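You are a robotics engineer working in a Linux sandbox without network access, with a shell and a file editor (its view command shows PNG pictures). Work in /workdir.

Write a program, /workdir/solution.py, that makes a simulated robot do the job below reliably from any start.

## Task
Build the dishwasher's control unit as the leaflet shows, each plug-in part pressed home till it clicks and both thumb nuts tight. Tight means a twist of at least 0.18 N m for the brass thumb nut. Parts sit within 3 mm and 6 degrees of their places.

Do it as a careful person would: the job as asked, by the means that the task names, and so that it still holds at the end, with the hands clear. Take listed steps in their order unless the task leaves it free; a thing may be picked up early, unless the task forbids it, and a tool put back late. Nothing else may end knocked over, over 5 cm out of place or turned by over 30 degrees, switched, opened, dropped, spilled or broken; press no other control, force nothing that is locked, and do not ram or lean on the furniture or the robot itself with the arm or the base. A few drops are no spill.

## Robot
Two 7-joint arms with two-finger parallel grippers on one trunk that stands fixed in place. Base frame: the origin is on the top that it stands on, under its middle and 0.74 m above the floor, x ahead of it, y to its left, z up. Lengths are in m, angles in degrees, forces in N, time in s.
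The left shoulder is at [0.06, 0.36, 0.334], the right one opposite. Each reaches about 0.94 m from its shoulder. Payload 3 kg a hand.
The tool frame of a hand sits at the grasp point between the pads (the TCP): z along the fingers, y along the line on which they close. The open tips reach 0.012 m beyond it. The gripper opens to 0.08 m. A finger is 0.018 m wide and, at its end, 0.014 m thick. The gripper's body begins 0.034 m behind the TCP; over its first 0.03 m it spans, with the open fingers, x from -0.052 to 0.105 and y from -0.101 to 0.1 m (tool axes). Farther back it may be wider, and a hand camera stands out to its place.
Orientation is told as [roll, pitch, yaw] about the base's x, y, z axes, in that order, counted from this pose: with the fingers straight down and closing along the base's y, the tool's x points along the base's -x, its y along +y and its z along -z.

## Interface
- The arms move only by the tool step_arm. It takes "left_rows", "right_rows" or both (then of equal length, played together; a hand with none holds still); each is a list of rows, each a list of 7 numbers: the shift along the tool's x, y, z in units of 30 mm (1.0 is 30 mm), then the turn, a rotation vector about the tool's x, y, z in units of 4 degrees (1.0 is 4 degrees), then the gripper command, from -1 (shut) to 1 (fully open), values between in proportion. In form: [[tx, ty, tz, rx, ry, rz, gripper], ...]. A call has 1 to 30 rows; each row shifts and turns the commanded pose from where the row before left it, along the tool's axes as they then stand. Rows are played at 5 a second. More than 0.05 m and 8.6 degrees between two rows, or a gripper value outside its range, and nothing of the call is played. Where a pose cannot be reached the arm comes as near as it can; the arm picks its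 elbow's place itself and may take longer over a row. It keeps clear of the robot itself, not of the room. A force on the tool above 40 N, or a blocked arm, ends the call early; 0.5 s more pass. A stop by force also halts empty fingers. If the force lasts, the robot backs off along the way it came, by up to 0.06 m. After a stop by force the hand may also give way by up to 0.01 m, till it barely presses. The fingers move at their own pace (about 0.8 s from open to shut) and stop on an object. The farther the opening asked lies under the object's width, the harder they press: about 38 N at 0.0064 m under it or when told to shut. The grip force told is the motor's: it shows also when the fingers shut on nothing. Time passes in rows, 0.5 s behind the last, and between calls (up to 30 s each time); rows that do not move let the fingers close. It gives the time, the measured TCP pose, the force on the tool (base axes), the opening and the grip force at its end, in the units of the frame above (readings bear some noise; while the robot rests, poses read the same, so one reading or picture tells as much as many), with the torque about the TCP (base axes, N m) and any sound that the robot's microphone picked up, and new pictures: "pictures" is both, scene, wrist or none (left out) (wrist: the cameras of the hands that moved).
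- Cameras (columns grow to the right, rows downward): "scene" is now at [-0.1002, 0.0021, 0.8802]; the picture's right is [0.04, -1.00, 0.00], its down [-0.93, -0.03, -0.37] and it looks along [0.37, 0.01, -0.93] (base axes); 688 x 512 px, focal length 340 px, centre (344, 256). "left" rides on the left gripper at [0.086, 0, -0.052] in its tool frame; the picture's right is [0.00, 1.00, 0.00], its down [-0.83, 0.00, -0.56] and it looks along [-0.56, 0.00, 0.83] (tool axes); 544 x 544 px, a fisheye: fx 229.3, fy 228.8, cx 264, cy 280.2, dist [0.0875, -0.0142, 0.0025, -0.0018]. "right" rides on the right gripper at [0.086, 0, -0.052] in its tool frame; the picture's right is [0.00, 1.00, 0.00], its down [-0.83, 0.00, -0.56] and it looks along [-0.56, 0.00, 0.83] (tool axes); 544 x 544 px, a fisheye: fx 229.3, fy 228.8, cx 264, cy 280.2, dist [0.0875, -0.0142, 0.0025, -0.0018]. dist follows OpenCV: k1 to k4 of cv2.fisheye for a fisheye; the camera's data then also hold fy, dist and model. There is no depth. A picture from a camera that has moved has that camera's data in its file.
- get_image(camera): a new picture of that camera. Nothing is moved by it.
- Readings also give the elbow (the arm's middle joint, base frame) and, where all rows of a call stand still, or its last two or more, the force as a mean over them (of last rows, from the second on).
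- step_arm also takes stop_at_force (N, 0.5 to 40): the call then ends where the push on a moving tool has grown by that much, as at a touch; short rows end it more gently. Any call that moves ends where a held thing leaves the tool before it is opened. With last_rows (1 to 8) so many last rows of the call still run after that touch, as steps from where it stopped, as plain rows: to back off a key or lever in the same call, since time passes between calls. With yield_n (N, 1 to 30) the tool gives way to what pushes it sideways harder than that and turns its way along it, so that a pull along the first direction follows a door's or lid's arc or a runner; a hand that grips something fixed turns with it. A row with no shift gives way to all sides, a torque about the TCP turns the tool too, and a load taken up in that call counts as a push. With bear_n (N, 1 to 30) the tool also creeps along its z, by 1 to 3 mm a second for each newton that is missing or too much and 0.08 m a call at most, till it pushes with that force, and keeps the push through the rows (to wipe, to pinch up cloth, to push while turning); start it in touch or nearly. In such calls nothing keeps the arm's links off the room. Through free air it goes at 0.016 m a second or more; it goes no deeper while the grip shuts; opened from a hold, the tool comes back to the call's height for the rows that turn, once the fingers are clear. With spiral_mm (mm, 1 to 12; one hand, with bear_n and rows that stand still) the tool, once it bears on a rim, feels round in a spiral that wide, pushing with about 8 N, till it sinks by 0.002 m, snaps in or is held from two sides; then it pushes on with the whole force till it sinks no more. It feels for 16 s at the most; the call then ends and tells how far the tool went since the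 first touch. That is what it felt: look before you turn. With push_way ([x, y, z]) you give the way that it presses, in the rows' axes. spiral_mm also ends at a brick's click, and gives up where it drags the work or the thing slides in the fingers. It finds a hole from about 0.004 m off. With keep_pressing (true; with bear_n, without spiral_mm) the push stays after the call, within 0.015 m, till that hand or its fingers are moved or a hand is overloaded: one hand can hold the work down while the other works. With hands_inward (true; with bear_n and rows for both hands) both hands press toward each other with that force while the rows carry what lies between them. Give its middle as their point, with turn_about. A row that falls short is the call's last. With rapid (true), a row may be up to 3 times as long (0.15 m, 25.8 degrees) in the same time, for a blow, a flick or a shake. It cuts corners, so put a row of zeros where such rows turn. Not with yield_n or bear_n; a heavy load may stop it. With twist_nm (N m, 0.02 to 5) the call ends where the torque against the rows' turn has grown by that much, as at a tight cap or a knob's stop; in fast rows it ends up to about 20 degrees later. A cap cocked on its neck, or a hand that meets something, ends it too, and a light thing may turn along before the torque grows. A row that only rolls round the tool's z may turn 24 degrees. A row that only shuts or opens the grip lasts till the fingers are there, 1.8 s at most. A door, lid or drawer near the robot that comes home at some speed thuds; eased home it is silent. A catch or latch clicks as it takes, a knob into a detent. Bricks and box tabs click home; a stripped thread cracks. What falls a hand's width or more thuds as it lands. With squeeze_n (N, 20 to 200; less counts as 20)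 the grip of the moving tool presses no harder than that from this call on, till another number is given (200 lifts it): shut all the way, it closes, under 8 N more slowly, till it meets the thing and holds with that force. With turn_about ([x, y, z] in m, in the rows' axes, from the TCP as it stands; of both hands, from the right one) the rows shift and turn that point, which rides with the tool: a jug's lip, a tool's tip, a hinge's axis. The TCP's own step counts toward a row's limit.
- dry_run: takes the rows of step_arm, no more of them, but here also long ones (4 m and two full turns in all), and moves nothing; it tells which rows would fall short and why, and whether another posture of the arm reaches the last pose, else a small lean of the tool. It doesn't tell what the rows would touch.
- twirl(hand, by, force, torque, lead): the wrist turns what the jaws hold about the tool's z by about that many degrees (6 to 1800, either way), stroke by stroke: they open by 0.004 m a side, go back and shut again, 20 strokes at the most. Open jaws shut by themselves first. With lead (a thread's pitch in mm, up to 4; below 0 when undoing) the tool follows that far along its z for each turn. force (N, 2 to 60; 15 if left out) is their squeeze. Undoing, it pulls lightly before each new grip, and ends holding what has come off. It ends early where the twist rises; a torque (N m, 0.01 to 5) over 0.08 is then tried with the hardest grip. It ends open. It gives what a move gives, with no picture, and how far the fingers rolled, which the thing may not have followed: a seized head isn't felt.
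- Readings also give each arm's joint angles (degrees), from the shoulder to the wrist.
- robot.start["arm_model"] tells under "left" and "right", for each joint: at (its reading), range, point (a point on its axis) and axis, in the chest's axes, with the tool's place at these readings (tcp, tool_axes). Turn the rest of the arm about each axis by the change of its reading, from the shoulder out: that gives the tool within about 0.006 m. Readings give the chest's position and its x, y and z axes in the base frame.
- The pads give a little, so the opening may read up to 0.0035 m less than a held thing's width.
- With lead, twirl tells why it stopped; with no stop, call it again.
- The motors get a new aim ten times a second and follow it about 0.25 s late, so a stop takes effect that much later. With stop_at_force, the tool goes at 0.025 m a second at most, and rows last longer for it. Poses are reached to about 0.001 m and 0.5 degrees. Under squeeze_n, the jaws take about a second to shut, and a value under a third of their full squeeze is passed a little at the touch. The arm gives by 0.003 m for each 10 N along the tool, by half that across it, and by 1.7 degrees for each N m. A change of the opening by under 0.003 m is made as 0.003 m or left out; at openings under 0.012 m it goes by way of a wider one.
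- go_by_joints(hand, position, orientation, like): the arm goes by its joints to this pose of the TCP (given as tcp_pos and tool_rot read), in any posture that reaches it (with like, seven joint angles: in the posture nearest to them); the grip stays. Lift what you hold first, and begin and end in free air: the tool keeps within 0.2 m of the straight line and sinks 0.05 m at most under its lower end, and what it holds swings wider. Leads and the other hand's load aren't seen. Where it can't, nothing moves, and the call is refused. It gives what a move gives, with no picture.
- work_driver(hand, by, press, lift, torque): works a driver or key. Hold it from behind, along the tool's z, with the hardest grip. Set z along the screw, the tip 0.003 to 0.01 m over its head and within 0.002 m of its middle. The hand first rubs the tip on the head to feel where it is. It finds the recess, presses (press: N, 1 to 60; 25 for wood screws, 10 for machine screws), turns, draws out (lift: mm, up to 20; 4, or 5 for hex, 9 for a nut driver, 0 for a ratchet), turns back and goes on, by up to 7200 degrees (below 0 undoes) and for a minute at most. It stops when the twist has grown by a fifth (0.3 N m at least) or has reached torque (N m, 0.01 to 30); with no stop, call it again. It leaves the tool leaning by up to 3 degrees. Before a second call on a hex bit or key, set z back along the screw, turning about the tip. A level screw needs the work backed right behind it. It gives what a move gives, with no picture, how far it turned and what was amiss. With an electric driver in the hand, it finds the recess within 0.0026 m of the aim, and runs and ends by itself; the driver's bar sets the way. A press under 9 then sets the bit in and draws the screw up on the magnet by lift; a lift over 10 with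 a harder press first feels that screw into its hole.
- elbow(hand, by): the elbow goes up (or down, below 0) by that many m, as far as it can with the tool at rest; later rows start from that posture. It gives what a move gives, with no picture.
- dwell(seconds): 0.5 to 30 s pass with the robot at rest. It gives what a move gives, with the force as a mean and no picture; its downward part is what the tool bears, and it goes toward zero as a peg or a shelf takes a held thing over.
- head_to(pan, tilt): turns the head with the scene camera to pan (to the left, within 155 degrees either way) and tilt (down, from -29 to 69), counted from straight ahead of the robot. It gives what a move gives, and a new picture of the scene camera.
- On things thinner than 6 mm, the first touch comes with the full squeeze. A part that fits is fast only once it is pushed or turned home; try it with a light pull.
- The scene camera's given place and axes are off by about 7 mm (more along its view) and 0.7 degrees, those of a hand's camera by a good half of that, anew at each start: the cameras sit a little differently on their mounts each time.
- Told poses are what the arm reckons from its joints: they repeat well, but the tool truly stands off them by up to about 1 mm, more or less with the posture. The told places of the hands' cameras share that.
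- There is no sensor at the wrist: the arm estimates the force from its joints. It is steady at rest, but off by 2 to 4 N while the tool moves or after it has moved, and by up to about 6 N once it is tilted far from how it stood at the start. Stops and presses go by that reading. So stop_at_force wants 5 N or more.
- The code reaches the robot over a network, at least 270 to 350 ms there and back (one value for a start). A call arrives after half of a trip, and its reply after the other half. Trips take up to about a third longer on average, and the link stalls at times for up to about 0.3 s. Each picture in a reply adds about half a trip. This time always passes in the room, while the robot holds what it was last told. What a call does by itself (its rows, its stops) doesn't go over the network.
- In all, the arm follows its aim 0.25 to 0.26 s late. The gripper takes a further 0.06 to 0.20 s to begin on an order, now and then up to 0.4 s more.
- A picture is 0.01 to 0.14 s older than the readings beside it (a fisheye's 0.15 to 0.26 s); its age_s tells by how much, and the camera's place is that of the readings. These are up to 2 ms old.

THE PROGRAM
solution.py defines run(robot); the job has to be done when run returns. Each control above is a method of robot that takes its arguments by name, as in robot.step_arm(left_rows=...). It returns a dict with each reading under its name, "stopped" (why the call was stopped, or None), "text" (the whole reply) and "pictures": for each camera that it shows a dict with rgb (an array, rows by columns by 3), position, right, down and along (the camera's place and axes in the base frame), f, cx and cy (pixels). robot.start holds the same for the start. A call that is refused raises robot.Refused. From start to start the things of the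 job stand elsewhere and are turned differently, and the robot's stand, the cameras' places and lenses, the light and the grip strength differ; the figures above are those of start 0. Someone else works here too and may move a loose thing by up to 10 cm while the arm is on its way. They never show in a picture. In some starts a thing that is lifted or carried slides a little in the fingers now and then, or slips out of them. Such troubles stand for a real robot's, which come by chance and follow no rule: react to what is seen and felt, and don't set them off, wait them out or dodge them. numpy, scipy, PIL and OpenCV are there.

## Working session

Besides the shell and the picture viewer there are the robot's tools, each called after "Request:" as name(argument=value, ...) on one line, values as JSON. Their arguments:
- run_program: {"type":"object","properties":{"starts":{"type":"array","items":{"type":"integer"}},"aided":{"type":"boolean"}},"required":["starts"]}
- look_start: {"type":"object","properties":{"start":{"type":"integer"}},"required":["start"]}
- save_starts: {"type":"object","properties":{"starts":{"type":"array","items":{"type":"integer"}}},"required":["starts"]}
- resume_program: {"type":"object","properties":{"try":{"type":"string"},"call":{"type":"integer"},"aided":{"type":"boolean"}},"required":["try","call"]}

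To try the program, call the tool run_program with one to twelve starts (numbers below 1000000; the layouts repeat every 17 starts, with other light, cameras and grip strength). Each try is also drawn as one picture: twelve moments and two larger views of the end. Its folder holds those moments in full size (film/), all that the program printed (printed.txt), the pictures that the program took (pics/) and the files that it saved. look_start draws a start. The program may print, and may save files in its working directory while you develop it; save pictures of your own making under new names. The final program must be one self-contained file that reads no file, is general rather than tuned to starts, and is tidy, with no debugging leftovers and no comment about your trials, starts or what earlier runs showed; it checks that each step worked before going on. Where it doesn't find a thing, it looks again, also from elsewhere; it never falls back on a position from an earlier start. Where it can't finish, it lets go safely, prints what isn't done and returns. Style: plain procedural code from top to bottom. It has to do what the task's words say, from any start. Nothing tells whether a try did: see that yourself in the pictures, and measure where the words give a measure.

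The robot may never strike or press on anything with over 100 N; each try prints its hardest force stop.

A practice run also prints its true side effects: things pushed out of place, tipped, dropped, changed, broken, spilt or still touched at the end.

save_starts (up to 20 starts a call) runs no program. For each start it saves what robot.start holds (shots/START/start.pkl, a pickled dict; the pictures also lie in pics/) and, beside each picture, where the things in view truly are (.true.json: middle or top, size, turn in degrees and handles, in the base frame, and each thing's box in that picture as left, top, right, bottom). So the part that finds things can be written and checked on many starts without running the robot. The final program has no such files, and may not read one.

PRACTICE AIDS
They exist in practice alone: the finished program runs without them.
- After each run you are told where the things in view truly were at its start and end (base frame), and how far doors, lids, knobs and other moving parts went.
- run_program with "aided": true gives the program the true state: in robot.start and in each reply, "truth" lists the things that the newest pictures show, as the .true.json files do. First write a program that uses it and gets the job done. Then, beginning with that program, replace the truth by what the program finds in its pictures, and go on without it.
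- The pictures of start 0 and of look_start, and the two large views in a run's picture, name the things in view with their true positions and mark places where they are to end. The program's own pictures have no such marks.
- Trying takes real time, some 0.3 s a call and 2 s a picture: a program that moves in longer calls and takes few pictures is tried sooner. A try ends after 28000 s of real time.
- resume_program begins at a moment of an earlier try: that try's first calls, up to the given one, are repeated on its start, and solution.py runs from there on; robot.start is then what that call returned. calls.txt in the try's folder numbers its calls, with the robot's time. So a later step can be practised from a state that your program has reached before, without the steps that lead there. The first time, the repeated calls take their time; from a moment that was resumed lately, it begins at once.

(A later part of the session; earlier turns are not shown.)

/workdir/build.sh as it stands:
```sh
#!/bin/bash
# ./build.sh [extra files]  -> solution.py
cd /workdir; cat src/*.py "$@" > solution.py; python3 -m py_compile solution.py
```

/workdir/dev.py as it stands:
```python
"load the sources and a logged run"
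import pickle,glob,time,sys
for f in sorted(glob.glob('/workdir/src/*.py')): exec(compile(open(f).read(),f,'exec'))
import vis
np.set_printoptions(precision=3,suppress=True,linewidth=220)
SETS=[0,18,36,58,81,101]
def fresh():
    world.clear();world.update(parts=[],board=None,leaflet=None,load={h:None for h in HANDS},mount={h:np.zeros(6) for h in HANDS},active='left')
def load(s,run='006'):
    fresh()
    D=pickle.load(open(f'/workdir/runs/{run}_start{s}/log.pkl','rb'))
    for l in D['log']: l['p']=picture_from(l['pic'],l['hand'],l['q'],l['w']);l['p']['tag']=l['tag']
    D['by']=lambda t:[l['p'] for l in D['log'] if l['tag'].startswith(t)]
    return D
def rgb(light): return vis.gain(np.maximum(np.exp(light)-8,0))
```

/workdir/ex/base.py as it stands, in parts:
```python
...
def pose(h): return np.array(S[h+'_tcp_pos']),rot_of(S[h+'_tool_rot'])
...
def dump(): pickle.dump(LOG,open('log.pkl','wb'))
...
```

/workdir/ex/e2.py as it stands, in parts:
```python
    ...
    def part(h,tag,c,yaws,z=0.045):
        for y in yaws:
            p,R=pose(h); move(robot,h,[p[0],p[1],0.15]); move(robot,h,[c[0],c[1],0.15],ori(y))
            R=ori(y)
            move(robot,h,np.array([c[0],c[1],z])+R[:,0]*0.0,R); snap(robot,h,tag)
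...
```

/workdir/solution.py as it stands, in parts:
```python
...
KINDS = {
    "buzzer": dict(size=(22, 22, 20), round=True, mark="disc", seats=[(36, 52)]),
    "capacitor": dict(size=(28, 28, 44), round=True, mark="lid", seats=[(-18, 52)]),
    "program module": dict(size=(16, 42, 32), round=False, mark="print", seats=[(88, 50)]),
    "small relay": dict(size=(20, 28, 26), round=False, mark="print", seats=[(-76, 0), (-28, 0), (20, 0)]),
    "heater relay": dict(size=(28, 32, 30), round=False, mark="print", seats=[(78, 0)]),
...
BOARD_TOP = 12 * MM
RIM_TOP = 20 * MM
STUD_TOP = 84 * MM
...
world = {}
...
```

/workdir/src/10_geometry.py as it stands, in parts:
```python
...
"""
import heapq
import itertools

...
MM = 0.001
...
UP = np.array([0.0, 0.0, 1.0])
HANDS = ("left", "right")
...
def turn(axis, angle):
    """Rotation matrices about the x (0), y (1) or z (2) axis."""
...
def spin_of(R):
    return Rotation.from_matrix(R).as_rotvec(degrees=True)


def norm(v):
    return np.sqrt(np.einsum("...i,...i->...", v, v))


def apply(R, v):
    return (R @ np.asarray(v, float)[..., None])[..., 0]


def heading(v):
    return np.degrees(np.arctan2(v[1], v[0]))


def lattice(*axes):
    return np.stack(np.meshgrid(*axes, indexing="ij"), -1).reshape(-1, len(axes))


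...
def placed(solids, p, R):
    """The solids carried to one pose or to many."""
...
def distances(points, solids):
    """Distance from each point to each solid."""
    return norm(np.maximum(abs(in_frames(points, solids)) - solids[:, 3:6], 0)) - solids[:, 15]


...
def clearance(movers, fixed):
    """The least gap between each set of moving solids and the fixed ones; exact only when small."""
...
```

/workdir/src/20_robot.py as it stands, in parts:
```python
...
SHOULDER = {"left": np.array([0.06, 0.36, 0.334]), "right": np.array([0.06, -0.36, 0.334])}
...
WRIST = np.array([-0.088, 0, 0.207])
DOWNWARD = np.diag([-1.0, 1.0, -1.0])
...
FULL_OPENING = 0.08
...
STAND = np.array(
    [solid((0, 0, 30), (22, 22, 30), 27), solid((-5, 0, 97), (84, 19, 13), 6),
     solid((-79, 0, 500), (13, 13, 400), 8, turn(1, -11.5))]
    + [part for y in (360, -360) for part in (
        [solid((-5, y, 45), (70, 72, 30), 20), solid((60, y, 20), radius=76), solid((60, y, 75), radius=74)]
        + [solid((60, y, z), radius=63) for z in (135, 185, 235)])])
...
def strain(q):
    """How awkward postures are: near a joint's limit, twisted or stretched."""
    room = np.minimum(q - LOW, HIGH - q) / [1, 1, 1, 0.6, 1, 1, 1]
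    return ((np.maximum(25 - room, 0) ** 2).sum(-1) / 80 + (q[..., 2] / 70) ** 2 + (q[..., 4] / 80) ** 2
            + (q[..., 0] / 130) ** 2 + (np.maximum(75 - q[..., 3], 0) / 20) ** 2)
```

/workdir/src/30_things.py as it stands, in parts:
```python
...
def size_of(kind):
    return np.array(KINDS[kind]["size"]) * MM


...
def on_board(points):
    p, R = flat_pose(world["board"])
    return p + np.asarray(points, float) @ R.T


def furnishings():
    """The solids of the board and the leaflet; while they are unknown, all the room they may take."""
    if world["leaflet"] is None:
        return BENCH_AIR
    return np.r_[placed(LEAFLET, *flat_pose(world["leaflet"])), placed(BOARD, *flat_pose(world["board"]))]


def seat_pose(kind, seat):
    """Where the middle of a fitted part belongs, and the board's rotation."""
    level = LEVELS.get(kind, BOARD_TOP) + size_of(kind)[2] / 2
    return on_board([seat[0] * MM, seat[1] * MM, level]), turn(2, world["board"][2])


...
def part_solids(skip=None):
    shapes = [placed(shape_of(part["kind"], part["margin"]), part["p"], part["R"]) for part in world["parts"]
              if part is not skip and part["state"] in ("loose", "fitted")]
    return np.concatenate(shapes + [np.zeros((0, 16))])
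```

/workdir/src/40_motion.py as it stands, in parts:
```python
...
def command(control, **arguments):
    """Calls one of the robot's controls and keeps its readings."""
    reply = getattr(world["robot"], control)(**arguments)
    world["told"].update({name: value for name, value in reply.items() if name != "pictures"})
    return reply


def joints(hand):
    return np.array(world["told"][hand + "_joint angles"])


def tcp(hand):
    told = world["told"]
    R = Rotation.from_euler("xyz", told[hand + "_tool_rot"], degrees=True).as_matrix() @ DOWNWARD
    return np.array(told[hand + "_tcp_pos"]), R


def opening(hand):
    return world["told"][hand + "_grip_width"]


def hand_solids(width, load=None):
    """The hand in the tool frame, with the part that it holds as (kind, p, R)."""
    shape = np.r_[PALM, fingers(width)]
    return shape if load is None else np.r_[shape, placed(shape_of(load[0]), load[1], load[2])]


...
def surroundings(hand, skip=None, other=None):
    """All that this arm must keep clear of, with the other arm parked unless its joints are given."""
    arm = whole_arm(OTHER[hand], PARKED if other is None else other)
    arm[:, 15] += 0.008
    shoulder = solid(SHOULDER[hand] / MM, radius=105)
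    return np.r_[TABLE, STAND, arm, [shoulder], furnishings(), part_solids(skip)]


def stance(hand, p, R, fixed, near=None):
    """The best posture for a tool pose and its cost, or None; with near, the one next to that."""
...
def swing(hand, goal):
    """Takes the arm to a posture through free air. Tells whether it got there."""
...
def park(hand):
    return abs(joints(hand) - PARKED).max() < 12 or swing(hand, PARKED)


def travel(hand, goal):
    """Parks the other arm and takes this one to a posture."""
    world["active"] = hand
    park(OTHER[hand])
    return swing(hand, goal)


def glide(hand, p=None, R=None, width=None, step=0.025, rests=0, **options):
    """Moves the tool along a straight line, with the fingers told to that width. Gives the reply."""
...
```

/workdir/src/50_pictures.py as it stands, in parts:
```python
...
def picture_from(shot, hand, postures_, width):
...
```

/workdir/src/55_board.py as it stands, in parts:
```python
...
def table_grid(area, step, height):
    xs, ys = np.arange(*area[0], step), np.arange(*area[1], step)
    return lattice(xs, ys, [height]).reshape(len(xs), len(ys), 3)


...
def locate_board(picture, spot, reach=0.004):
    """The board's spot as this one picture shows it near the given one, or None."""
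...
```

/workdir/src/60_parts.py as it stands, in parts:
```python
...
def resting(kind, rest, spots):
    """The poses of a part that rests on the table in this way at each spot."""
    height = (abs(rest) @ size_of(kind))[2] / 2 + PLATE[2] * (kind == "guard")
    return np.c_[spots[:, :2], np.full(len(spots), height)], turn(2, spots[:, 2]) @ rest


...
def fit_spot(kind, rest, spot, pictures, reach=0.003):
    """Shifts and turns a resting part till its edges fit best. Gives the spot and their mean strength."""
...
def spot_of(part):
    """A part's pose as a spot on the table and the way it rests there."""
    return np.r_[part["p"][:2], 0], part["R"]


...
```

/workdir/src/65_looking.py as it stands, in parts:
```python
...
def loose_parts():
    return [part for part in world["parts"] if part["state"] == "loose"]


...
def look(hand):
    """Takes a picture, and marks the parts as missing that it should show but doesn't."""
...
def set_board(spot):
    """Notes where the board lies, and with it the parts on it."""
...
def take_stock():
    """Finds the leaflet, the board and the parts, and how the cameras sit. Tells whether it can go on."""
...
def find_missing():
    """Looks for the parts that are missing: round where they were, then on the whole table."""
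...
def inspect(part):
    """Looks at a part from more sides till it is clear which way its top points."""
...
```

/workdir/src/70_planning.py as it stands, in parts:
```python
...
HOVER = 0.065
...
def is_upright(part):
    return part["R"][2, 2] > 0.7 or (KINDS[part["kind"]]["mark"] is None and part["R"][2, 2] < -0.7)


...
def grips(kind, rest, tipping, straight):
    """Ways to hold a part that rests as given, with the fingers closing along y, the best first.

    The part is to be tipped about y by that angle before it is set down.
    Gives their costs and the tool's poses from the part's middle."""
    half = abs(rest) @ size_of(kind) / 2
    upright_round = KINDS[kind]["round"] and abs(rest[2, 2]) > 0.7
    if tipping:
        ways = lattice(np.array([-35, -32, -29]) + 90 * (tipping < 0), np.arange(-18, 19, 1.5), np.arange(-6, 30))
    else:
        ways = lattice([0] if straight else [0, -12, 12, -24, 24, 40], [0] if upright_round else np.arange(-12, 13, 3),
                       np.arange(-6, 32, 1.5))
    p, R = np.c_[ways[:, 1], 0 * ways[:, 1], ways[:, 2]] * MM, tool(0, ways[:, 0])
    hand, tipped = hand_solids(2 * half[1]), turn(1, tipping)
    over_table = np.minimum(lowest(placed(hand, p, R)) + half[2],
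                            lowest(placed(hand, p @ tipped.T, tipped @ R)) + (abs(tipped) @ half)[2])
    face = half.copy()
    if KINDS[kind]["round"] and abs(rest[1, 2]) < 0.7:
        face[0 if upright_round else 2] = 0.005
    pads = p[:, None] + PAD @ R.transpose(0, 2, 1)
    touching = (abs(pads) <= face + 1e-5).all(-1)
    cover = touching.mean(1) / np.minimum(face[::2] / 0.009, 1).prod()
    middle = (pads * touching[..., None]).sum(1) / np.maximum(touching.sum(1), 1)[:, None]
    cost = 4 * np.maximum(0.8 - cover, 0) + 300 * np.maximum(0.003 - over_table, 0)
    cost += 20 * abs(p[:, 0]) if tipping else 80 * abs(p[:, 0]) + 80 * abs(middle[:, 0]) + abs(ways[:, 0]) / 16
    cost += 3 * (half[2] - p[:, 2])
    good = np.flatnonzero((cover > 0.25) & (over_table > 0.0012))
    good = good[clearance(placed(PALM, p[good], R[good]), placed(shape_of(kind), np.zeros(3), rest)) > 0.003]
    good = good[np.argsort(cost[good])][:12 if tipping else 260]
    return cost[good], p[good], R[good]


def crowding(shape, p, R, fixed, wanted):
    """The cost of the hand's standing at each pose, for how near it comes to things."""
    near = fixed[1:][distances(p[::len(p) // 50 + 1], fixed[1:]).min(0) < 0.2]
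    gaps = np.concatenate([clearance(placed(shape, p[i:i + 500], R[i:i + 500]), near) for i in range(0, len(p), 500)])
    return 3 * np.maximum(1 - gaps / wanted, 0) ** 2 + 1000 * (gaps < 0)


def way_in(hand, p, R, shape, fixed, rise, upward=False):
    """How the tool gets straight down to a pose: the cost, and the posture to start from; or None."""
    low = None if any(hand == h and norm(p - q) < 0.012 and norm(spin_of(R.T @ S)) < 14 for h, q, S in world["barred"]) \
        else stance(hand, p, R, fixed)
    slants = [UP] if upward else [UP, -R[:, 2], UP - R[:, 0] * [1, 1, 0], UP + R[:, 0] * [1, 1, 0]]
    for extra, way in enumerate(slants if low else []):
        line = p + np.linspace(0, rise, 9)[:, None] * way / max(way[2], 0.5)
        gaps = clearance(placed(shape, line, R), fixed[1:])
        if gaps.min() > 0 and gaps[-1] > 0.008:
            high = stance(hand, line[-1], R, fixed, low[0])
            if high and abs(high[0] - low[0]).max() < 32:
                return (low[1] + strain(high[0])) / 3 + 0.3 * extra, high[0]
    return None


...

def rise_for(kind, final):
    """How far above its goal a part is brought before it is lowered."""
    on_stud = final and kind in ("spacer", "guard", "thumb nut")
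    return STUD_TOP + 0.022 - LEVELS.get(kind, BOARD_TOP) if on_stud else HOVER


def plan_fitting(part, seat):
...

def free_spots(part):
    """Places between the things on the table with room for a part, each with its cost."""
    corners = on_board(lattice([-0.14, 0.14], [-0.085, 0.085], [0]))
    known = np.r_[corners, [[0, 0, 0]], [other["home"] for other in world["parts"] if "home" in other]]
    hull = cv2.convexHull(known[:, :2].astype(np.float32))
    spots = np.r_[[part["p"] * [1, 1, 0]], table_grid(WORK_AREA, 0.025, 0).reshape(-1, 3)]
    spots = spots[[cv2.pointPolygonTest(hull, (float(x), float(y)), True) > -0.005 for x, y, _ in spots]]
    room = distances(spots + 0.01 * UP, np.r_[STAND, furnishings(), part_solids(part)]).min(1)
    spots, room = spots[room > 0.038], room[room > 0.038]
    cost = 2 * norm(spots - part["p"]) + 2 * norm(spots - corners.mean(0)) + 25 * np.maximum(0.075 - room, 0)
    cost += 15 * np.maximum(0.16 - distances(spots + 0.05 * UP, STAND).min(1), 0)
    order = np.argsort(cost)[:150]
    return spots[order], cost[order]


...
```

```bash
cd /workdir && python3 - <<'E'
s=open('src/70_planning.py').read()
s=s.replace("""        ways = lattice([0] if straight else [0, -12, 12, -24, 24, 40], [0] if upright_round else np.arange(-12, 13, 3),
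                       np.arange(-6, 32, 1.5))""","""        ways = lattice([0] if straight else [0, -12, 12, -24, 24, 40], [0] if upright_round else np.arange(-10, 11, 5),
                       np.arange(-6, 32, 1.5))""")
s=s.replace("[:12 if tipping else 260]","[:8 if tipping else 300]")
a=s.index("def way_in(");b=s.index("def rise_for(")
s=s[:a]+'''def stretch(hand, p, R):
    """A rough cost of tool poses, for how near to the shoulder or how far from it the wrist would be."""
    distance = norm(p - WRIST[2] * R[..., 2] - SHOULDER[hand])
    return 25 * np.maximum(0.36 - distance, 0) + 15 * np.maximum(distance - 0.72, 0)


def is_barred(hand, p, R):
    return any(hand == h and norm(p - q) < 0.012 and norm(spin_of(R.T @ S)) < 14 for h, q, S in world["barred"])


def way_in(hand, p, R, shape, fixed, rise, upward=False):
    """How the tool gets straight down to a pose: the cost, and the posture to start from; or None."""
    low = None if is_barred(hand, p, R) else stance(hand, p, R, fixed)
    slants = [UP] if upward else [UP, -R[:, 2], UP - R[:, 0] * [1, 1, 0], UP + R[:, 0] * [1, 1, 0]]
    for extra, way in enumerate(slants if low else []):
        line = p + np.linspace(0, rise, 9)[:, None] * way / max(way[2], 0.5)
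        gaps = clearance(placed(shape, line, R), fixed[1:])
        if gaps.min() > 0 and gaps[-1] > 0.008:
            high = stance(hand, line[-1], R, fixed, low[0])
            if high and abs(high[0] - low[0]).max() < 32:
                return (low[1] + strain(high[0])) / 3 + 0.3 * extra, high[0]
    return None


def closings(part):
    """The ways the fingers can close on a part: how it rests in the grip's frame, and that frame's yaws."""
    if KINDS[part["kind"]]["round"] and abs(part["R"][2, 2]) > 0.7:
        return [(turn(0, 180 * (part["R"][2, 2] < 0)), np.arange(0, 360, 15))]
    yaws = heading(part["R"][:, abs(part["R"][2]).argmin()]) + np.arange(0, 360, 90)
    return [(turn(2, -yaw) @ part["R"], np.array([yaw])) for yaw in yaws]


def endings(hand, p, R, cost, shape, fixed, rise):
    """The first few of these poses that the tool can be lowered to, as (cost, index, posture above it)."""
    order = np.argsort(cost + stretch(hand, p, R))[:40]
    ways = ((j, way_in(hand, p[j], R[j], shape, fixed, rise, True)) for j in order if cost[j] < 100)
    return list(itertools.islice(((cost[j] + way[0], j, way[1]) for j, way in ways if way), 10))


def transfers(part, tipping, goals, final):
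    """Plans for moving a part to one of the goals, the best first.

    goals(rest) gives rows of x, y, z, yaw and cost for the part as it rests in the grip's frame."""
    kind, plans, bound = part["kind"], [], 100
    for rest, yaws in closings(part):
        width, ending = (abs(rest) @ size_of(kind))[1], turn(1, tipping) @ rest
        onto_side = rest[2, 2] < -0.7 and abs(ending[2, 0]) > 0.7
        if tipping and not (is_upright(dict(part, R=ending)) or onto_side):
            continue
        costs, offsets, tilts = grips(kind, rest, tipping, final and (KINDS[kind]["round"] or kind == "guard"))
        if not len(costs):
            continue
        targets = goals(ending)
        grip, yaw = lattice(np.arange(len(costs)), np.arange(len(yaws))).T
        p, R = part["p"] + apply(turn(2, yaws[yaw]), offsets[grip]), turn(2, yaws[yaw]) @ tilts[grip]
        turned = turn(2, targets[:, 3]) @ turn(1, tipping)
        end_p, end_R = targets[:, :3] + np.einsum("tij,gj->gti", turned, offsets), turned @ tilts[:, None]
        gaps = np.minimum(width + np.array([0.016, 0.008]), FULL_OPENING)
        letting_go = hand_solids(width + (0.004 if final else 0.01))
        for hand in sorted(HANDS, key=lambda hand: stretch(hand, p, R).min()):
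            if stretch(hand, p, R).min() > 3.5 + 2 * (not plans) or stretch(hand, end_p, end_R).min() > 6:
                continue
            fixed = surroundings(hand, skip=part)
            taking = np.array([crowding(hand_solids(gap), p, R, fixed, 0.008) for gap in gaps]) + [[0], [0.8]]
            rough, room, ends = costs[grip] + taking.min(0) + stretch(hand, p, R) / 3, None, {}
            if final:
                room = crowding(letting_go, end_p.reshape(-1, 3), end_R.reshape(-1, 3, 3), fixed, 0.004)
                room = room.reshape(len(costs), -1) + targets[:, 4]
                rough += (room + stretch(hand, end_p, end_R) / 3).min(1)[grip]
            for i in np.argsort(rough)[:50]:
                if rough[i] > bound or len(ends) >= (12 if final else 3):
                    break
                g, gap = grip[i], gaps[taking[:, i].argmin()]
                down = way_in(hand, p[i], R[i], hand_solids(gap), fixed, HOVER)
                if down and g not in ends:
                    cost = room[g] if final else crowding(letting_go, end_p[g], end_R[g], fixed, 0.02) + targets[:, 4]
                    ends[g] = endings(hand, end_p[g], end_R[g], cost, letting_go, fixed, rise_for(kind, final))
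                for cost, j, q in ends[g] if down else []:
                    total = costs[g] + taking[:, i].min() + down[0] + cost + abs(q - down[1]).max() / 250
                    total += 0.3 * (hand != world["active"])
                    bound = min(bound, total - (0.3 if final else 0.6))
                    plans.append(dict(
                        cost=total, hand=hand, width=width, gap=gap, final=final, grasp=(p[i], R[i]), before=down[1],
                        load=(kind, -tilts[g].T @ offsets[g], tilts[g].T @ rest), after=q,
                        goal=(targets[j, :3], turn(2, targets[j, 3]) @ ending)))
    return sorted(plans, key=lambda plan: plan["cost"])


'''+s[b:]
a=s.index("def free_spots(")
s=s[:a]+'''def free_spots(part, seat):
    """Places between the things on the table with room for a part, each with its cost."""
    corners = on_board(lattice([-0.14, 0.14], [-0.085, 0.085], [0]))
    known = np.r_[corners, [[0, 0, 0]], [other["home"] for other in world["parts"] if "home" in other]]
    hull = cv2.convexHull(known[:, :2].astype(np.float32))
    spots = np.r_[[part["p"] * [1, 1, 0]], table_grid(WORK_AREA, 0.025, 0).reshape(-1, 3)]
    spots = spots[[cv2.pointPolygonTest(hull, (float(x), float(y)), True) > -0.005 for x, y, _ in spots]]
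    room = distances(spots + 0.01 * UP, np.r_[STAND, furnishings(), part_solids(part)]).min(1)
    spots, room = spots[room > 0.038], room[room > 0.038]
    cost = 2 * norm(spots - part["p"]) + 2 * norm(spots - corners.mean(0)) + 25 * np.maximum(0.075 - room, 0)
    cost += 15 * np.maximum(0.16 - distances(spots + 0.05 * UP, STAND).min(1), 0)
    above_seat = seat_pose(part["kind"], seat)[0] + 0.08 * UP
    cost += np.min([stretch(hand, spots + 0.08 * UP, DOWNWARD) + stretch(hand, above_seat, DOWNWARD)
                    for hand in HANDS], 0)
    order = np.argsort(cost)[:150]
    return spots[order], cost[order] - cost.min(initial=99)


def plan_staging(part, seat, depth):
    """A plan that sets the part down where it can be fitted from, in at most depth such moves.

    Its entry "onward" is the cost of the moves that follow."""
    spots, costs = free_spots(part, seat)

    def goals(rest):
        i, yaw = lattice(np.arange(len(spots)), ALL_YAWS).T
        return np.c_[spots[i, :2], np.full(len(i), resting(part["kind"], rest, spots[:1])[0][0, 2]), yaw, costs[i]]

    found = []
    for tippings in () if not len(spots) else ([0],) if is_upright(part) else ([90, -90], [0])[:depth]:
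        plans = sorted((plan for tipping in tippings for plan in transfers(part, tipping, goals, False)),
                       key=lambda plan: plan["cost"])
        tried = []
        for plan in plans:
            p, R = plan["goal"]
            if len(tried) == 5 or any(norm(p - q) < 0.04 and norm(spin_of(R.T @ S)) < 40 for q, S in tried):
                continue
            tried.append((p, R))
            was, part["p"], part["R"] = (part["p"], part["R"]), p, R
            onward = plan_fitting(part, seat) if is_upright(part) else depth > 1 and plan_staging(part, seat, depth - 1)
            part["p"], part["R"] = was
            if onward:
                found.append(dict(plan, onward=onward["cost"] + onward.get("onward", -2) + 2))
                if onward["cost"] < 3.5 or len(found) == 3:
                    break
        if found and min(plan["cost"] for plan in found) < 7:
            break
    return min(found, key=lambda plan: plan["cost"] + plan["onward"], default=None)


def plan_move(part, seat):
    """The next move for a part: to its seat if that goes well enough, else to a better place on the table."""
    direct = plan_fitting(part, seat)
    if direct and direct["cost"] < 4.5:
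        return direct
    staged = plan_staging(part, seat, 2) or plan_staging(part, seat, 3)
    return direct if direct and not (staged and staged["onward"] < direct["cost"] - 2) else staged


'''
open('src/70_planning.py','w').write(s)
E
time python3 t5.py 0
```

```text
0 32 s buz:lF1.8 | cap:rT1.4 lF0.7 | pro:lT3.4 rF1.3 | sma:lT5.4 rF5.1 | sma:rT4.8 rF3.7 | sma:lT3.1 lF1.8 | hea:rF2.7 | yel:lM5.8 lT3.0 rF1.0 | red:rM1.1 rT5.6!a rF0.9 | blu:lT3.4 lF1.5 | whi:lM0.7 lT3.0 rF1.5 | spa:FAIL | spa:lF0.7 | gua:rF0.6 | thu:lM0.7 rF1.2
real	0m32.527s
user	0m57.575s
sys	0m0.925s
```

```bash
cd /workdir && python3 - <<'E'
s=open('src/70_planning.py').read()
s=s.replace("""            for i in np.argsort(rough)[:50]:
                if rough[i] > bound or len(ends) >= (12 if final else 3):
                    break
                g, gap = grip[i], gaps[taking[:, i].argmin()]
                down = way_in(hand, p[i], R[i], hand_solids(gap), fixed, HOVER)
""","""            tries = collections.Counter()
            for i in np.argsort(rough):
                if rough[i] > bound or tries.total() > 80:
                    break
                g, gap, attitude = grip[i], gaps[taking[:, i].argmin()], R[i].round(2).tobytes()
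                if tries[attitude] == 2:
                    continue
                tries[attitude] += 1
                down = way_in(hand, p[i], R[i], hand_solids(gap), fixed, HOVER)
""")
s=s.replace("rough, room, ends = costs[grip] + taking.min(0) + stretch(hand, p, R) / 3, None, {}","rough, room, ends = costs[grip] + taking.min(0) + stretch(hand, p, R), None, {}")
s=s.replace("rough += (room + stretch(hand, end_p, end_R) / 3).min(1)[grip]","rough += (room + stretch(hand, end_p, end_R)).min(1)[grip]")
open('src/70_planning.py','w').write(s)
s=open('src/10_geometry.py').read()
s=s.replace("import heapq\n","import collections\nimport heapq\n")
open('src/10_geometry.py','w').write(s)
E
export OMP_NUM_THREADS=1 OPENBLAS_NUM_THREADS=1; (python3 t5.py 0 1 2 3 4 5 6 7 > /tmp/a.txt 2>&1 &  python3 t5.py 16 15 14 13 12 11 10 9 8 > /tmp/b.txt 2>&1; wait); cat /tmp/a.txt /tmp/b.txt
```

```text
0 28 s buz:lF1.8 | cap:rT1.4 lF0.7 | pro:lT3.5 rF1.3 | sma:lT5.4 rF5.1 | sma:rT4.8 rF3.7 | sma:lT3.1 lF2.5 | hea:rF2.7 | yel:lM5.8 lT3.0 rF1.0 | red:rM1.1 rT5.6!a rF0.9 | blu:lT3.4 lF1.5 | whi:lM0.7 lT3.0 rF1.5 | spa:lM3.7 rF1.3 | spa:lF0.7 | gua:rF0.6 | thu:lM0.7 rF1.2
1 39 s buz:rF2.0 | pro:lM1.5 rT4.7!b rF0.7 | sma:lT6.1 lF5.6!a | sma:rM9.5 rT6.4!a lF3.8 | sma:lM1.4 lM1.2 lT6.8!a!b lF0.6 | hea:rF4.7!a | yel:rT4.0 rF0.6 | red:lM3.9 rT5.2 rF0.6 | blu:lT3.8 lF2.0 | whi:lM1.5 lT4.4 lF2.0 | spa:rF1.8 | spa:rF0.5 | gua:rF0.2 | thu:lF1.0 | thu:rF0.9
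2 47 s buz:lM0.5 rF2.5 | cap:rT1.4 rF0.5 | pro:rM0.7 rT3.8 lF1.0 | sma:rM2.0 rT4.0 rF5.1 | sma:lT4.1 rF4.4 | sma:rM2.5!a rM0.5 lT6.3 rF0.8 | hea:rF3.6 | yel:rT3.2 lF1.2 | red:lT4.5 lF3.0 | blu:lM0.9 lT3.3 lF1.4 | whi:lM1.8 lT3.2 lF1.4 | spa:FAIL | spa:lF0.2 | gua:rF0.8 | thu:rF1.3
3 61 s buz:rF1.9 | cap:rT1.3 lF0.9 | pro:lM4.5 rM2.6 lT8.4!a rF2.6 | sma:rM1.3 lT7.1 rF5.5 | sma:rM2.3 rT5.3 rF4.8 | sma:lT3.2 rF1.9 | hea:rF4.7 | yel:lM1.4 lT3.7 lF2.2 | red:rT5.0 rF0.9 | blu:lT5.1!a lF2.6 | whi:lM0.5 rT5.3 lF1.8 | spa:rF0.7 | spa:rM1.4 lF0.6 | gua:rF0.6 | thu:rM4.1 rF0.7
4 34 s buz:lF1.8 | cap:lM3.0 lT2.4 lF0.4 | pro:rM3.3 rT2.9 lF0.9 | sma:rM1.6 lT5.1 lF4.9 | sma:rT3.2 rF4.1 | sma:lT2.2 rF2.0 | hea:lM0.8 rF3.0 | yel:rT4.1 rF0.9 | red:lT4.5!a rF0.9 | blu:lM1.0 lT3.2 lF1.7 | whi:lM1.8 lT3.3 lF2.6 | spa:lM3.0 rF0.7 | spa:rF0.4 | gua:rF0.3 | thu:rF1.0
5 40 s buz:lF1.8 | cap:lM0.5 lT1.9!a lF0.3 | pro:lT4.4 lF1.4 | sma:rT4.2 rF4.6 | sma:rM1.4 lT2.4 rF4.3 | sma:rM0.7 lT2.8 rF1.6 | hea:lF4.6 | yel:rM9.6!a lT4.5 rF1.1 | red:rM0.9 rT6.3!a rF0.8 | blu:rM0.5 lT4.4 lF1.6 | whi:lM1.9 lT4.7 lF2.7 | spa:rM1.7!a rF0.6 | gua:rF0.3 | thu:lM0.6 rF1.1 | thu:lF1.1
6 35 s buz:rF2.1 | cap:lM2.5 rT2.1 rF0.5 | pro:rT2.7 rF0.5 | sma:rM1.4 rT3.2 rF6.1 | sma:lM0.5 lT2.5 lF4.0 | sma:lT3.7 rF1.6 | hea:rM3.3 rF2.7 | yel:lM1.1 lT3.1 rF1.0 | red:rT3.4 rF0.9 | blu:lT4.3 lF1.5 | whi:lT3.5 rF1.7 | spa:rM3.3 rF1.4 | spa:lM2.1 lF0.7 | gua:rF0.8 | thu:lM0.6 rF1.5
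7 32 s buz:lF1.8 | cap:lT1.7 lF0.8 | pro:rM2.0 rT3.8 lF0.8 | sma:lT5.3 rF5.5 | sma:rM0.6 rT2.8 rF5.1 | sma:lT3.6!a lF3.0 | hea:lF2.9 | yel:rT3.5 rF2.7 | red:rM1.0 rT3.1 rF1.0 | blu:rT4.5 lF1.9 | whi:lM3.5 rT5.0 lF3.2 | spa:rF0.9 | spa:rF4.3 | gua:rF0.4 | thu:rF0.8
16 36 s buz:rM0.7 lF2.2 | cap:rT1.3 lF0.8 | pro:rM2.9!a rT2.3 lF2.5 | sma:rM7.2!a rT1.9 rF3.8 | sma:rM2.8!a rT2.7 rF3.8 | sma:rT4.6 lF0.9 | hea:FAIL | yel:rM4.3 lT4.6 rF0.8 | red:rT3.0 lF1.5 | blu:rM1.6 rT3.0 rF1.5 | whi:lM3.5 rT3.6 lF1.8 | spa:rM4.5!a lF0.8 | spa:rM2.3!a rF1.2 | gua:lF1.2 | thu:lF0.7
15 27 s buz:lF3.3 | cap:rT2.2 lF0.7 | pro:lT2.1 lF0.4 | sma:lT1.9 lF5.2 | sma:lM0.6 lT1.9 rF3.9 | sma:rT2.0 rF1.5 | hea:rF4.2 | yel:lT3.5 rF1.2 | red:rT3.5 lF2.4 | blu:rT4.4 lF1.8 | whi:lM1.1 rT3.8 lF1.9 | spa:rF1.8 | spa:lM1.2 lF0.6 | gua:lF0.2 | thu:lM1.8 rF1.2
14 42 s buz:rM1.5 lF3.0 | cap:rT1.6 lF2.5 | pro:rM3.4 rT3.8!b rF0.9 | sma:rM1.5 lT3.7 rF5.5 | sma:rM1.3 rT5.4 rF3.9 | sma:lM1.0 lT2.2 lF0.5 | hea:lF4.3 | yel:lM1.3 lT5.8!a lF0.7 | red:lM0.9 rT3.2 lF1.1 | blu:lM1.0 lT6.9 lF1.5 | whi:lM2.2 lT7.6!b lF1.4!a!b | spa:rF0.6 | spa:rM0.3!a lF0.8!a!b | gua:lF0.3!a!b | thu:rF0.9
13 42 s cap:rT1.7 rF0.6 | pro:rM1.2 rT3.6 lF1.0 | sma:rT5.0 rF5.2 | sma:rM0.9 rT5.3 rF3.9 | sma:rM4.8 lT7.7!a rF0.9 | hea:lF4.6 | yel:lM1.2 lT5.3!a rF1.2 | red:rT3.2 rF0.8 | blu:lM0.8 rT3.2 lF1.8 | whi:lM1.4 rT3.6 lF1.8 | spa:rF0.7 | spa:rM1.6 lF1.0 | gua:lF0.3 | thu:lM2.8 lF1.3 | thu:rM4.5 lF1.1
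12 27 s buz:lF1.8 | cap:lM0.6 rT3.3 rF0.7 | pro:rM2.6 rT3.5!b rF0.5 | sma:lT4.2 rF5.8 | sma:lT2.0 lF4.1 | sma:rM3.0 lT5.0 rF1.7 | hea:lF3.1 | yel:rT3.4 rF0.8 | red:rT7.8!a rF0.8 | blu:rT3.1 lF1.9 | whi:rT3.5 rF1.7 | spa:rF0.4 | spa:lF0.6 | gua:lF0.3 | thu:lF2.0
11 46 s buz:lF2.0 | cap:lT2.4 lF0.5 | pro:lM0.5 rT3.1 lF0.8 | sma:rM0.9 rT3.2!a rF5.2 | sma:lM0.9 lT2.7 lF5.6 | sma:lT1.8 lF0.5 | hea:lF3.2 | yel:rT7.2 lF3.2 | red:lM3.4 lM0.8 lT4.8 rF4.1 | blu:rT3.6 lF1.9 | whi:rT3.2 lF2.0 | spa:rF0.7 | spa:rM0.5 lF0.8 | gua:lF0.4 | thu:rF1.7
10 21 s buz:rF1.9 | cap:rM0.1 lT2.4 rF0.5 | pro:rT4.0 rF0.5 | sma:rM5.5 lT2.3 lF5.0 | hea:rF2.8 | yel:rM2.7 lT3.6 lF0.9 | red:lT3.4 rF1.1 | whi:lT3.7 lF2.1 | spa:rF3.3 | spa:rF1.4 | gua:rF0.2 | thu:rF0.7
9 26 s buz:lF1.8 | cap:lT1.2 lF0.3 | pro:lT2.3 lF0.4 | sma:lT2.7 lF4.9 | sma:rM2.1 lT2.3 rF4.3 | sma:lT3.9 rF1.0 | hea:lM3.2 rF2.9 | red:rT3.2 rF0.9 | blu:lM2.2 rT3.8 lF1.8 | whi:lT3.0!b lF2.5 | spa:rM2.0 rF0.6 | spa:rF0.4 | gua:rF0.2 | thu:rF0.7
8 36 s buz:lM3.3 lF3.2 | cap:lM1.9 rT3.5 lF2.5 | pro:rT5.9!a rF0.4 | sma:rT2.0 lF5.5 | sma:rM2.6 rT2.2 rF3.7 | sma:rT2.0 rF0.6 | hea:rF4.6 | yel:rM0.5 rT3.2 rF0.6 | red:lM2.1 rT5.1 rF0.6 | blu:lM1.1 rT4.7 lF1.7 | whi:lT3.4 lF1.6 | spa:rF1.0 | spa:lF0.6 | gua:lF0.2 | thu:lF1.0
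```

```bash
cd /workdir
cat > src/80_handling.py <<'E'
# ---------------------------------------------------------------- handling the parts

TOUCH = 7.0
PUSH = 30.0
TIGHT = 0.26


def bar(hand, p, R):
    """Keeps later plans away from a tool pose that didn't work."""
    world["barred"].append((hand, p, R))
    return False


def tool_for(hand, p, R):
    """The tool's pose that puts the held part at this pose."""
    _, offset, tilt = world["load"][hand]
    return p - R @ tilt.T @ offset, R @ tilt.T


def held_pose(hand):
    (p, R), (_, offset, tilt) = tcp(hand), world["load"][hand]
    return p + R @ offset, R @ tilt


def holds(hand, width):
    return -0.005 < opening(hand) - width < 0.003


def refit(part, pictures):
    spot, rest = spot_of(part)
    spot, strength = fit_spot(part["kind"], rest, spot, pictures)
    (p,), (R,) = resting(part["kind"], rest, spot[None])
    part.update(p=p, R=R, margin=1.0)


def pick_up(part, plan):
    """Grips a part and lifts it. Tells whether it is in the hand."""
    hand, (p, R), (p0, R0) = plan["hand"], plan["grasp"], (part["p"], part["R"])
    if not travel(hand, plan["before"]):
        return bar(hand, p, R)
    above = world["aim"][hand]
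    glide(hand, width=plan["gap"])
    picture = look(hand)
    if part["state"] != "loose":
        return False
    refit(part, [picture])
    change = part["R"] @ R0.T
    if norm(part["p"] - p0) > 0.005 or norm(spin_of(change)) > 8:
        return False
    p, R = part["p"] + change @ (p - p0), change @ R
    reply = glide(hand, p + 0.6 * (above[0] - p), R, stop_at_force=TOUCH)
    if not reply["stopped"]:
        reply = glide(hand, p, R, step=0.004, stop_at_force=TOUCH)
    if reply["stopped"] or norm(tcp(hand)[0] - p) > 0.003:
        glide(hand, *above)
        return bar(hand, p, R)
    glide(hand, width=0)
    if not holds(hand, plan["width"]):
        glide(hand, width=plan["gap"])
        glide(hand, *above)
        part["state"] = "missing"
        return False
    p, R = tcp(hand)
    world["load"][hand] = (part["kind"], R.T @ (part["p"] - p), R.T @ part["R"])
    part["state"] = "held"
    glide(hand, *above, step=0.012)
    return True


def lose(part, hand):
    part.update(state="missing", p=held_pose(hand)[0] * [1, 1, 0])
    world["load"][hand] = None
    return False


def carry(part, plan):
    hand = plan["hand"]
    arrived = swing(hand, plan["after"])
    if not holds(hand, plan["width"]):
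        return lose(part, hand)
    return arrived


def let_go(hand, width, above):
    glide(hand, width=width)
    world["load"][hand] = None
    glide(hand, *above)


def set_down(part, plan):
    hand, above = plan["hand"], world["aim"][plan["hand"]]
    look(hand)
    p, R = tool_for(hand, *plan["goal"])
    if not glide(hand, p + 0.008 * UP, R, stop_at_force=TOUCH)["stopped"]:
        glide(hand, p - 0.002 * UP, R, step=0.0012, stop_at_force=5)
    p, _ = held_pose(hand)
    let_go(hand, plan["width"] + 0.01, above)
    part.update(state="loose", p=np.r_[p[:2], plan["goal"][0][2]], R=plan["goal"][1], since=world["taken"], margin=2.0)
    picture = look(hand)
    if part["state"] == "loose":
        refit(part, [picture])


def put_in(part, plan, seat):
    hand, kind, above = plan["hand"], part["kind"], world["aim"][plan["hand"]]
    picture = look(hand)
    before = world["board"]
    spot = locate_board(picture, before)
    note("board", None if spot is None else (spot - before) / [MM, MM, 1])
    if spot is not None:
        set_board(spot)
    goal = seat_pose(kind, seat)[0], turn(2, world["board"][2] - before[2]) @ plan["goal"][1]
    p, R = tool_for(hand, *goal)
    entry = (STUD_TOP - LEVELS.get(kind, BOARD_TOP)) if kind in ("spacer", "guard", "thumb nut") else RIM_TOP - BOARD_TOP
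    glide(hand, p + (entry + 0.008) * UP, R, step=0.012, stop_at_force=TOUCH)
    look(hand)
    reply = glide(hand, p - 0.002 * UP, R, step=0.0015 if entry < 0.03 else 0.004, stop_at_force=TOUCH)
    note("first stop", (tcp(hand)[0] - p) / MM)
    if kind == "thumb nut":
        for _ in range(8):
            reply = command("twirl", hand=hand, by=720, lead=1.0, torque=TIGHT)
            note("twirl", (tcp(hand)[0] - p) / MM)
            if reply["stopped"]:
                break
        world["aim"][hand] = tcp(hand)
    elif kind not in ("spacer", "guard"):
        glide(hand, rests=10, bear_n=PUSH)
        note("pressed", (tcp(hand)[0] - p) / MM)
    let_go(hand, plan["width"] + 0.004, (tcp(hand)[0] * [1, 1, 0] + above[0] * UP, tcp(hand)[1]))
    part.update(state="fitted", p=goal[0], R=goal[1], margin=0.3)
    look(hand)
    return True


def fit(kind, seat):
    """Gets a part of this kind into its seat. Tells whether it is there."""
    for _ in range(12):
        checkpoint()
        if not any(part["kind"] == kind for part in loose_parts()):
            find_missing()
        choices = [part for part in loose_parts() if part["kind"] == kind]
        if not choices:
            return False
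        part = min(choices, key=lambda part: (not is_upright(part), norm(part["p"] - seat_pose(kind, seat)[0])))
        if not part["top_known"]:
            inspect(part)
        plan = plan_move(part, seat) if part["state"] == "loose" else None
        note("plan", kind, seat, part["p"], plan and (plan["hand"], plan["final"], round(plan["cost"], 1)))
        if plan and pick_up(part, plan) and carry(part, plan):
            if not plan["final"]:
                set_down(part, plan)
            elif put_in(part, plan, seat):
                return True
    return False


E
cat > src/90_run.py <<'E'
# ---------------------------------------------------------------- the job

def run(robot):
    world.clear()
    world.update(robot=robot, told=dict(robot.start), parts=[], board=None, leaflet=None, active="left", pictures=[],
                 taken=0, barred=[], load={hand: None for hand in HANDS}, grip={hand: 1.0 for hand in HANDS},
                 mount={hand: np.zeros(6) for hand in HANDS})
    world["aim"] = {hand: tcp(hand) for hand in HANDS}
    world["parts"] = [dict(kind=kind, state="missing") for kind in KINDS for _ in KINDS[kind]["seats"]]
    world["steps"] = [(kind, seat) for kind in KINDS for seat in KINDS[kind]["seats"]]
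    if not resume():
        for hand in HANDS:
            p, R = tcp(hand)
            glide(hand, np.r_[p[:2], max(p[2], 0.33)])
        if not take_stock():
            print("Not done: the board and the leaflet could not be found.")
            return
        find_missing()
    while world["steps"] and not enough() and fit(*world["steps"][0]):
        world["steps"].pop(0)
    checkpoint()
    for hand in HANDS:
        park(hand)
    if world["steps"]:
        print("Not done:", ", ".join(kind for kind, _ in world["steps"]))
E
cat > ex/devlog.py <<'E'

# ======== dev only
import pickle, os, json, time, glob, traceback
np.set_printoptions(precision=3, suppress=True, linewidth=200)
CFG = json.load(open('/workdir/cfg.json'))
DEV = dict(calls=0, shots={}, f=open('log.txt', 'w', buffering=1), t0=time.process_time())
def note(*a): print('   #', *a, file=DEV['f'])
PLAIN = ('stopped', 'text', 'time_s', 'truth', 'pictures', 'chest position', 'chest axes', 'head pan, tilt', 'taken')
class Spy:
    def __init__(s, robot): s.r = robot; s.Refused = robot.Refused; s.start = robot.start
    def __getattr__(s, name):
        def call(**a):
            DEV['calls'] += 1
            h = a.get('hand') or a.get('camera') or ('left' if 'left_rows' in a else 'right')
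            try: r = getattr(s.r, name)(**a)
            except s.Refused as e:
                print(DEV['calls'], name, h, 'REFUSED', str(e)[:150], file=DEV['f']); raise
            if name == 'get_image':
                rec = dict(shot=r['pictures'][h], hand=h, q={k: joints(k) for k in HANDS}, w=opening(h), tcp=tcp(h), load=world['load'][h], truth=r.get('truth'), board=world['board'], leaflet=world['leaflet'], mount=world['mount'], parts=[dict(p) for p in world['parts']], steps=list(world['steps']), call=DEV['calls'])
                os.makedirs('shots', exist_ok=True); fn = os.path.abspath('shots/%03d.pkl' % world['taken']); pickle.dump(rec, open(fn, 'wb')); DEV['shots'][world['taken']] = fn
                print(DEV['calls'], 'pic', world['taken'], h, file=DEV['f']); return r
            rows = a.get(h + '_rows'); opts = {k: v for k, v in a.items() if k not in ('hand', 'position', 'orientation', 'like') and not k.endswith('rows')}
            extra = {k: v for k, v in r.items() if k not in PLAIN and not k.startswith(('left_', 'right_')) and 'joints allow' not in k}
            if 'time_s' in r:
                print(DEV['calls'], '%.0fs' % r['time_s'], name[:5], h[0], (len(rows), round(rows[-1][6], 2)) if rows else '', opts or '', 'p', np.round(np.array(r[h + '_tcp_pos']) * 1000, 1), 'r', np.round(r[h + '_tool_rot']).astype(int), 'F', np.round(r[h + '_force'], 1), 'w %.1f' % (r[h + '_grip_width'] * 1000), 'STOP: %s' % r['stopped'] if r['stopped'] else '', extra or '', file=DEV['f'])
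            else: print(DEV['calls'], name, r['text'][:200], file=DEV['f'])
            return r
        return call
def checkpoint():
    w = {k: v for k, v in world.items() if k not in ('robot', 'pictures')}
    w['pictures'] = [p['number'] for p in world['pictures']]
    os.makedirs('cp', exist_ok=True); pickle.dump((w, DEV['shots'], DEV['calls']), open('cp/%04d.pkl' % DEV['calls'], 'wb'))
    note('checkpoint call', DEV['calls'], 'cpu %.0f' % (time.process_time() - DEV['t0']), world['steps'][:1])
def resume():
    if not CFG.get('resume') or world['told']['time_s'] < 1: return False
    w, DEV['shots'], DEV['calls'] = pickle.load(open('/workdir/runs/' + CFG['resume'], 'rb'))
    numbers = w.pop('pictures'); told = world['told']; world.update(w); world['told'].update({k: v for k, v in told.items() if k != 'pictures'})
    for n in numbers:
        r = pickle.load(open(DEV['shots'][n], 'rb')); p = picture_from(r['shot'], r['hand'], r['q'], r['w']); p['number'] = n; world['pictures'].append(p)
    if 'only' in CFG: world['steps'] = [s for s in world['steps'] if s[0] in CFG['only']]
    return True
def enough():
    DEV['n'] = DEV.get('n', 0) + 1
    return DEV['n'] > CFG.get('count', 99)
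_run = run
def run(robot):
    try: _run(Spy(robot))
    except Exception: traceback.print_exc(file=DEV['f']); print(traceback.format_exc()[-600:])
    print('t', world['told']['time_s'], 'cpu %.0f' % (time.process_time() - DEV['t0']))
E
sed -i '/world\["dev"\]/d' src/55_board.py
echo '{"count":3}' > cfg.json; ./build.sh ex/devlog.py
```

```text
(no output)
```

Request:
run_program(starts=[0])

```text
start 0: the program ran to its end; ended at 356 s after 169 calls; force stops 0; side effects: none; picture: runs/007_start0/film.png
truly, at the start (base frame, m): control board chassis middle [0.304, 0.108, 0.042], turned -93.0 degrees; spacer post middle [0.233, 0.462, 0.026], turned -50.0 degrees; spacer post middle [0.414, 0.467, 0.026], turned 55.0 degrees; splash guard middle [0.459, 0.089, 0.012], turned -90.0 degrees; small relay middle [0.346, 0.47, 0.01], turned -43.0 degrees; small relay middle [0.435, 0.3, 0.01], turned -18.0 degrees; small relay middle [0.381, 0.317, 0.01], turned -95.0 degrees; heater relay middle [0.137, 0.166, 0.016], turned -84.0 degrees; red fuse plug middle [0.162, 0.078, 0.007], turned 114.0 degrees; yellow fuse plug middle [0.05, -0.093, 0.007], turned -110.0 degrees; white jumper middle [0.449, -0.114, 0.008], turned 35.0 degrees; blue jumper middle [0.14, -0.128, 0.008], turned 18.0 degrees; program module middle [0.248, 0.351, 0.008], turned -178.0 degrees; capacitor can middle [0.258, -0.343, 0.014], turned 131.0 degrees; round buzzer middle [0.279, -0.228, 0.01], turned 9.0 degrees; brass thumb nut middle [0.167, -0.057, 0.007], turned -56.0 degrees
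truly, at the end (base frame, m): control board chassis middle [0.304, 0.107, 0.042], turned -93.0 degrees; spacer post middle [0.233, 0.462, 0.026], turned -50.0 degrees; spacer post middle [0.414, 0.467, 0.026], turned 55.0 degrees; splash guard middle [0.459, 0.089, 0.012], turned -90.0 degrees; small relay middle [0.346, 0.47, 0.01], turned -43.0 degrees; small relay middle [0.435, 0.3, 0.01], turned -18.0 degrees; small relay middle [0.381, 0.317, 0.01], turned -95.0 degrees; heater relay middle [0.137, 0.166, 0.016], turned -84.0 degrees; red fuse plug middle [0.162, 0.078, 0.007], turned 114.0 degrees; yellow fuse plug middle [0.05, -0.093, 0.007], turned -110.0 degrees; white jumper middle [0.449, -0.114, 0.008], turned 35.0 degrees; blue jumper middle [0.14, -0.128, 0.008], turned 18.0 degrees; program module middle [0.35, 0.017, 0.028], turned -92.0 degrees; capacitor can middle [0.357, 0.123, 0.034], turned 16.0 degrees; round buzzer middle [0.354, 0.069, 0.022], turned 22.0 degrees; brass thumb nut middle [0.167, -0.057, 0.007], turned -56.0 degrees
Not done: small relay, small relay, small relay, heater relay, yellow fuse, red fuse, blue jumper, white jumper, spacer, spacer, guard, thumb nut, thumb nut
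t 356.1 cpu 41
```

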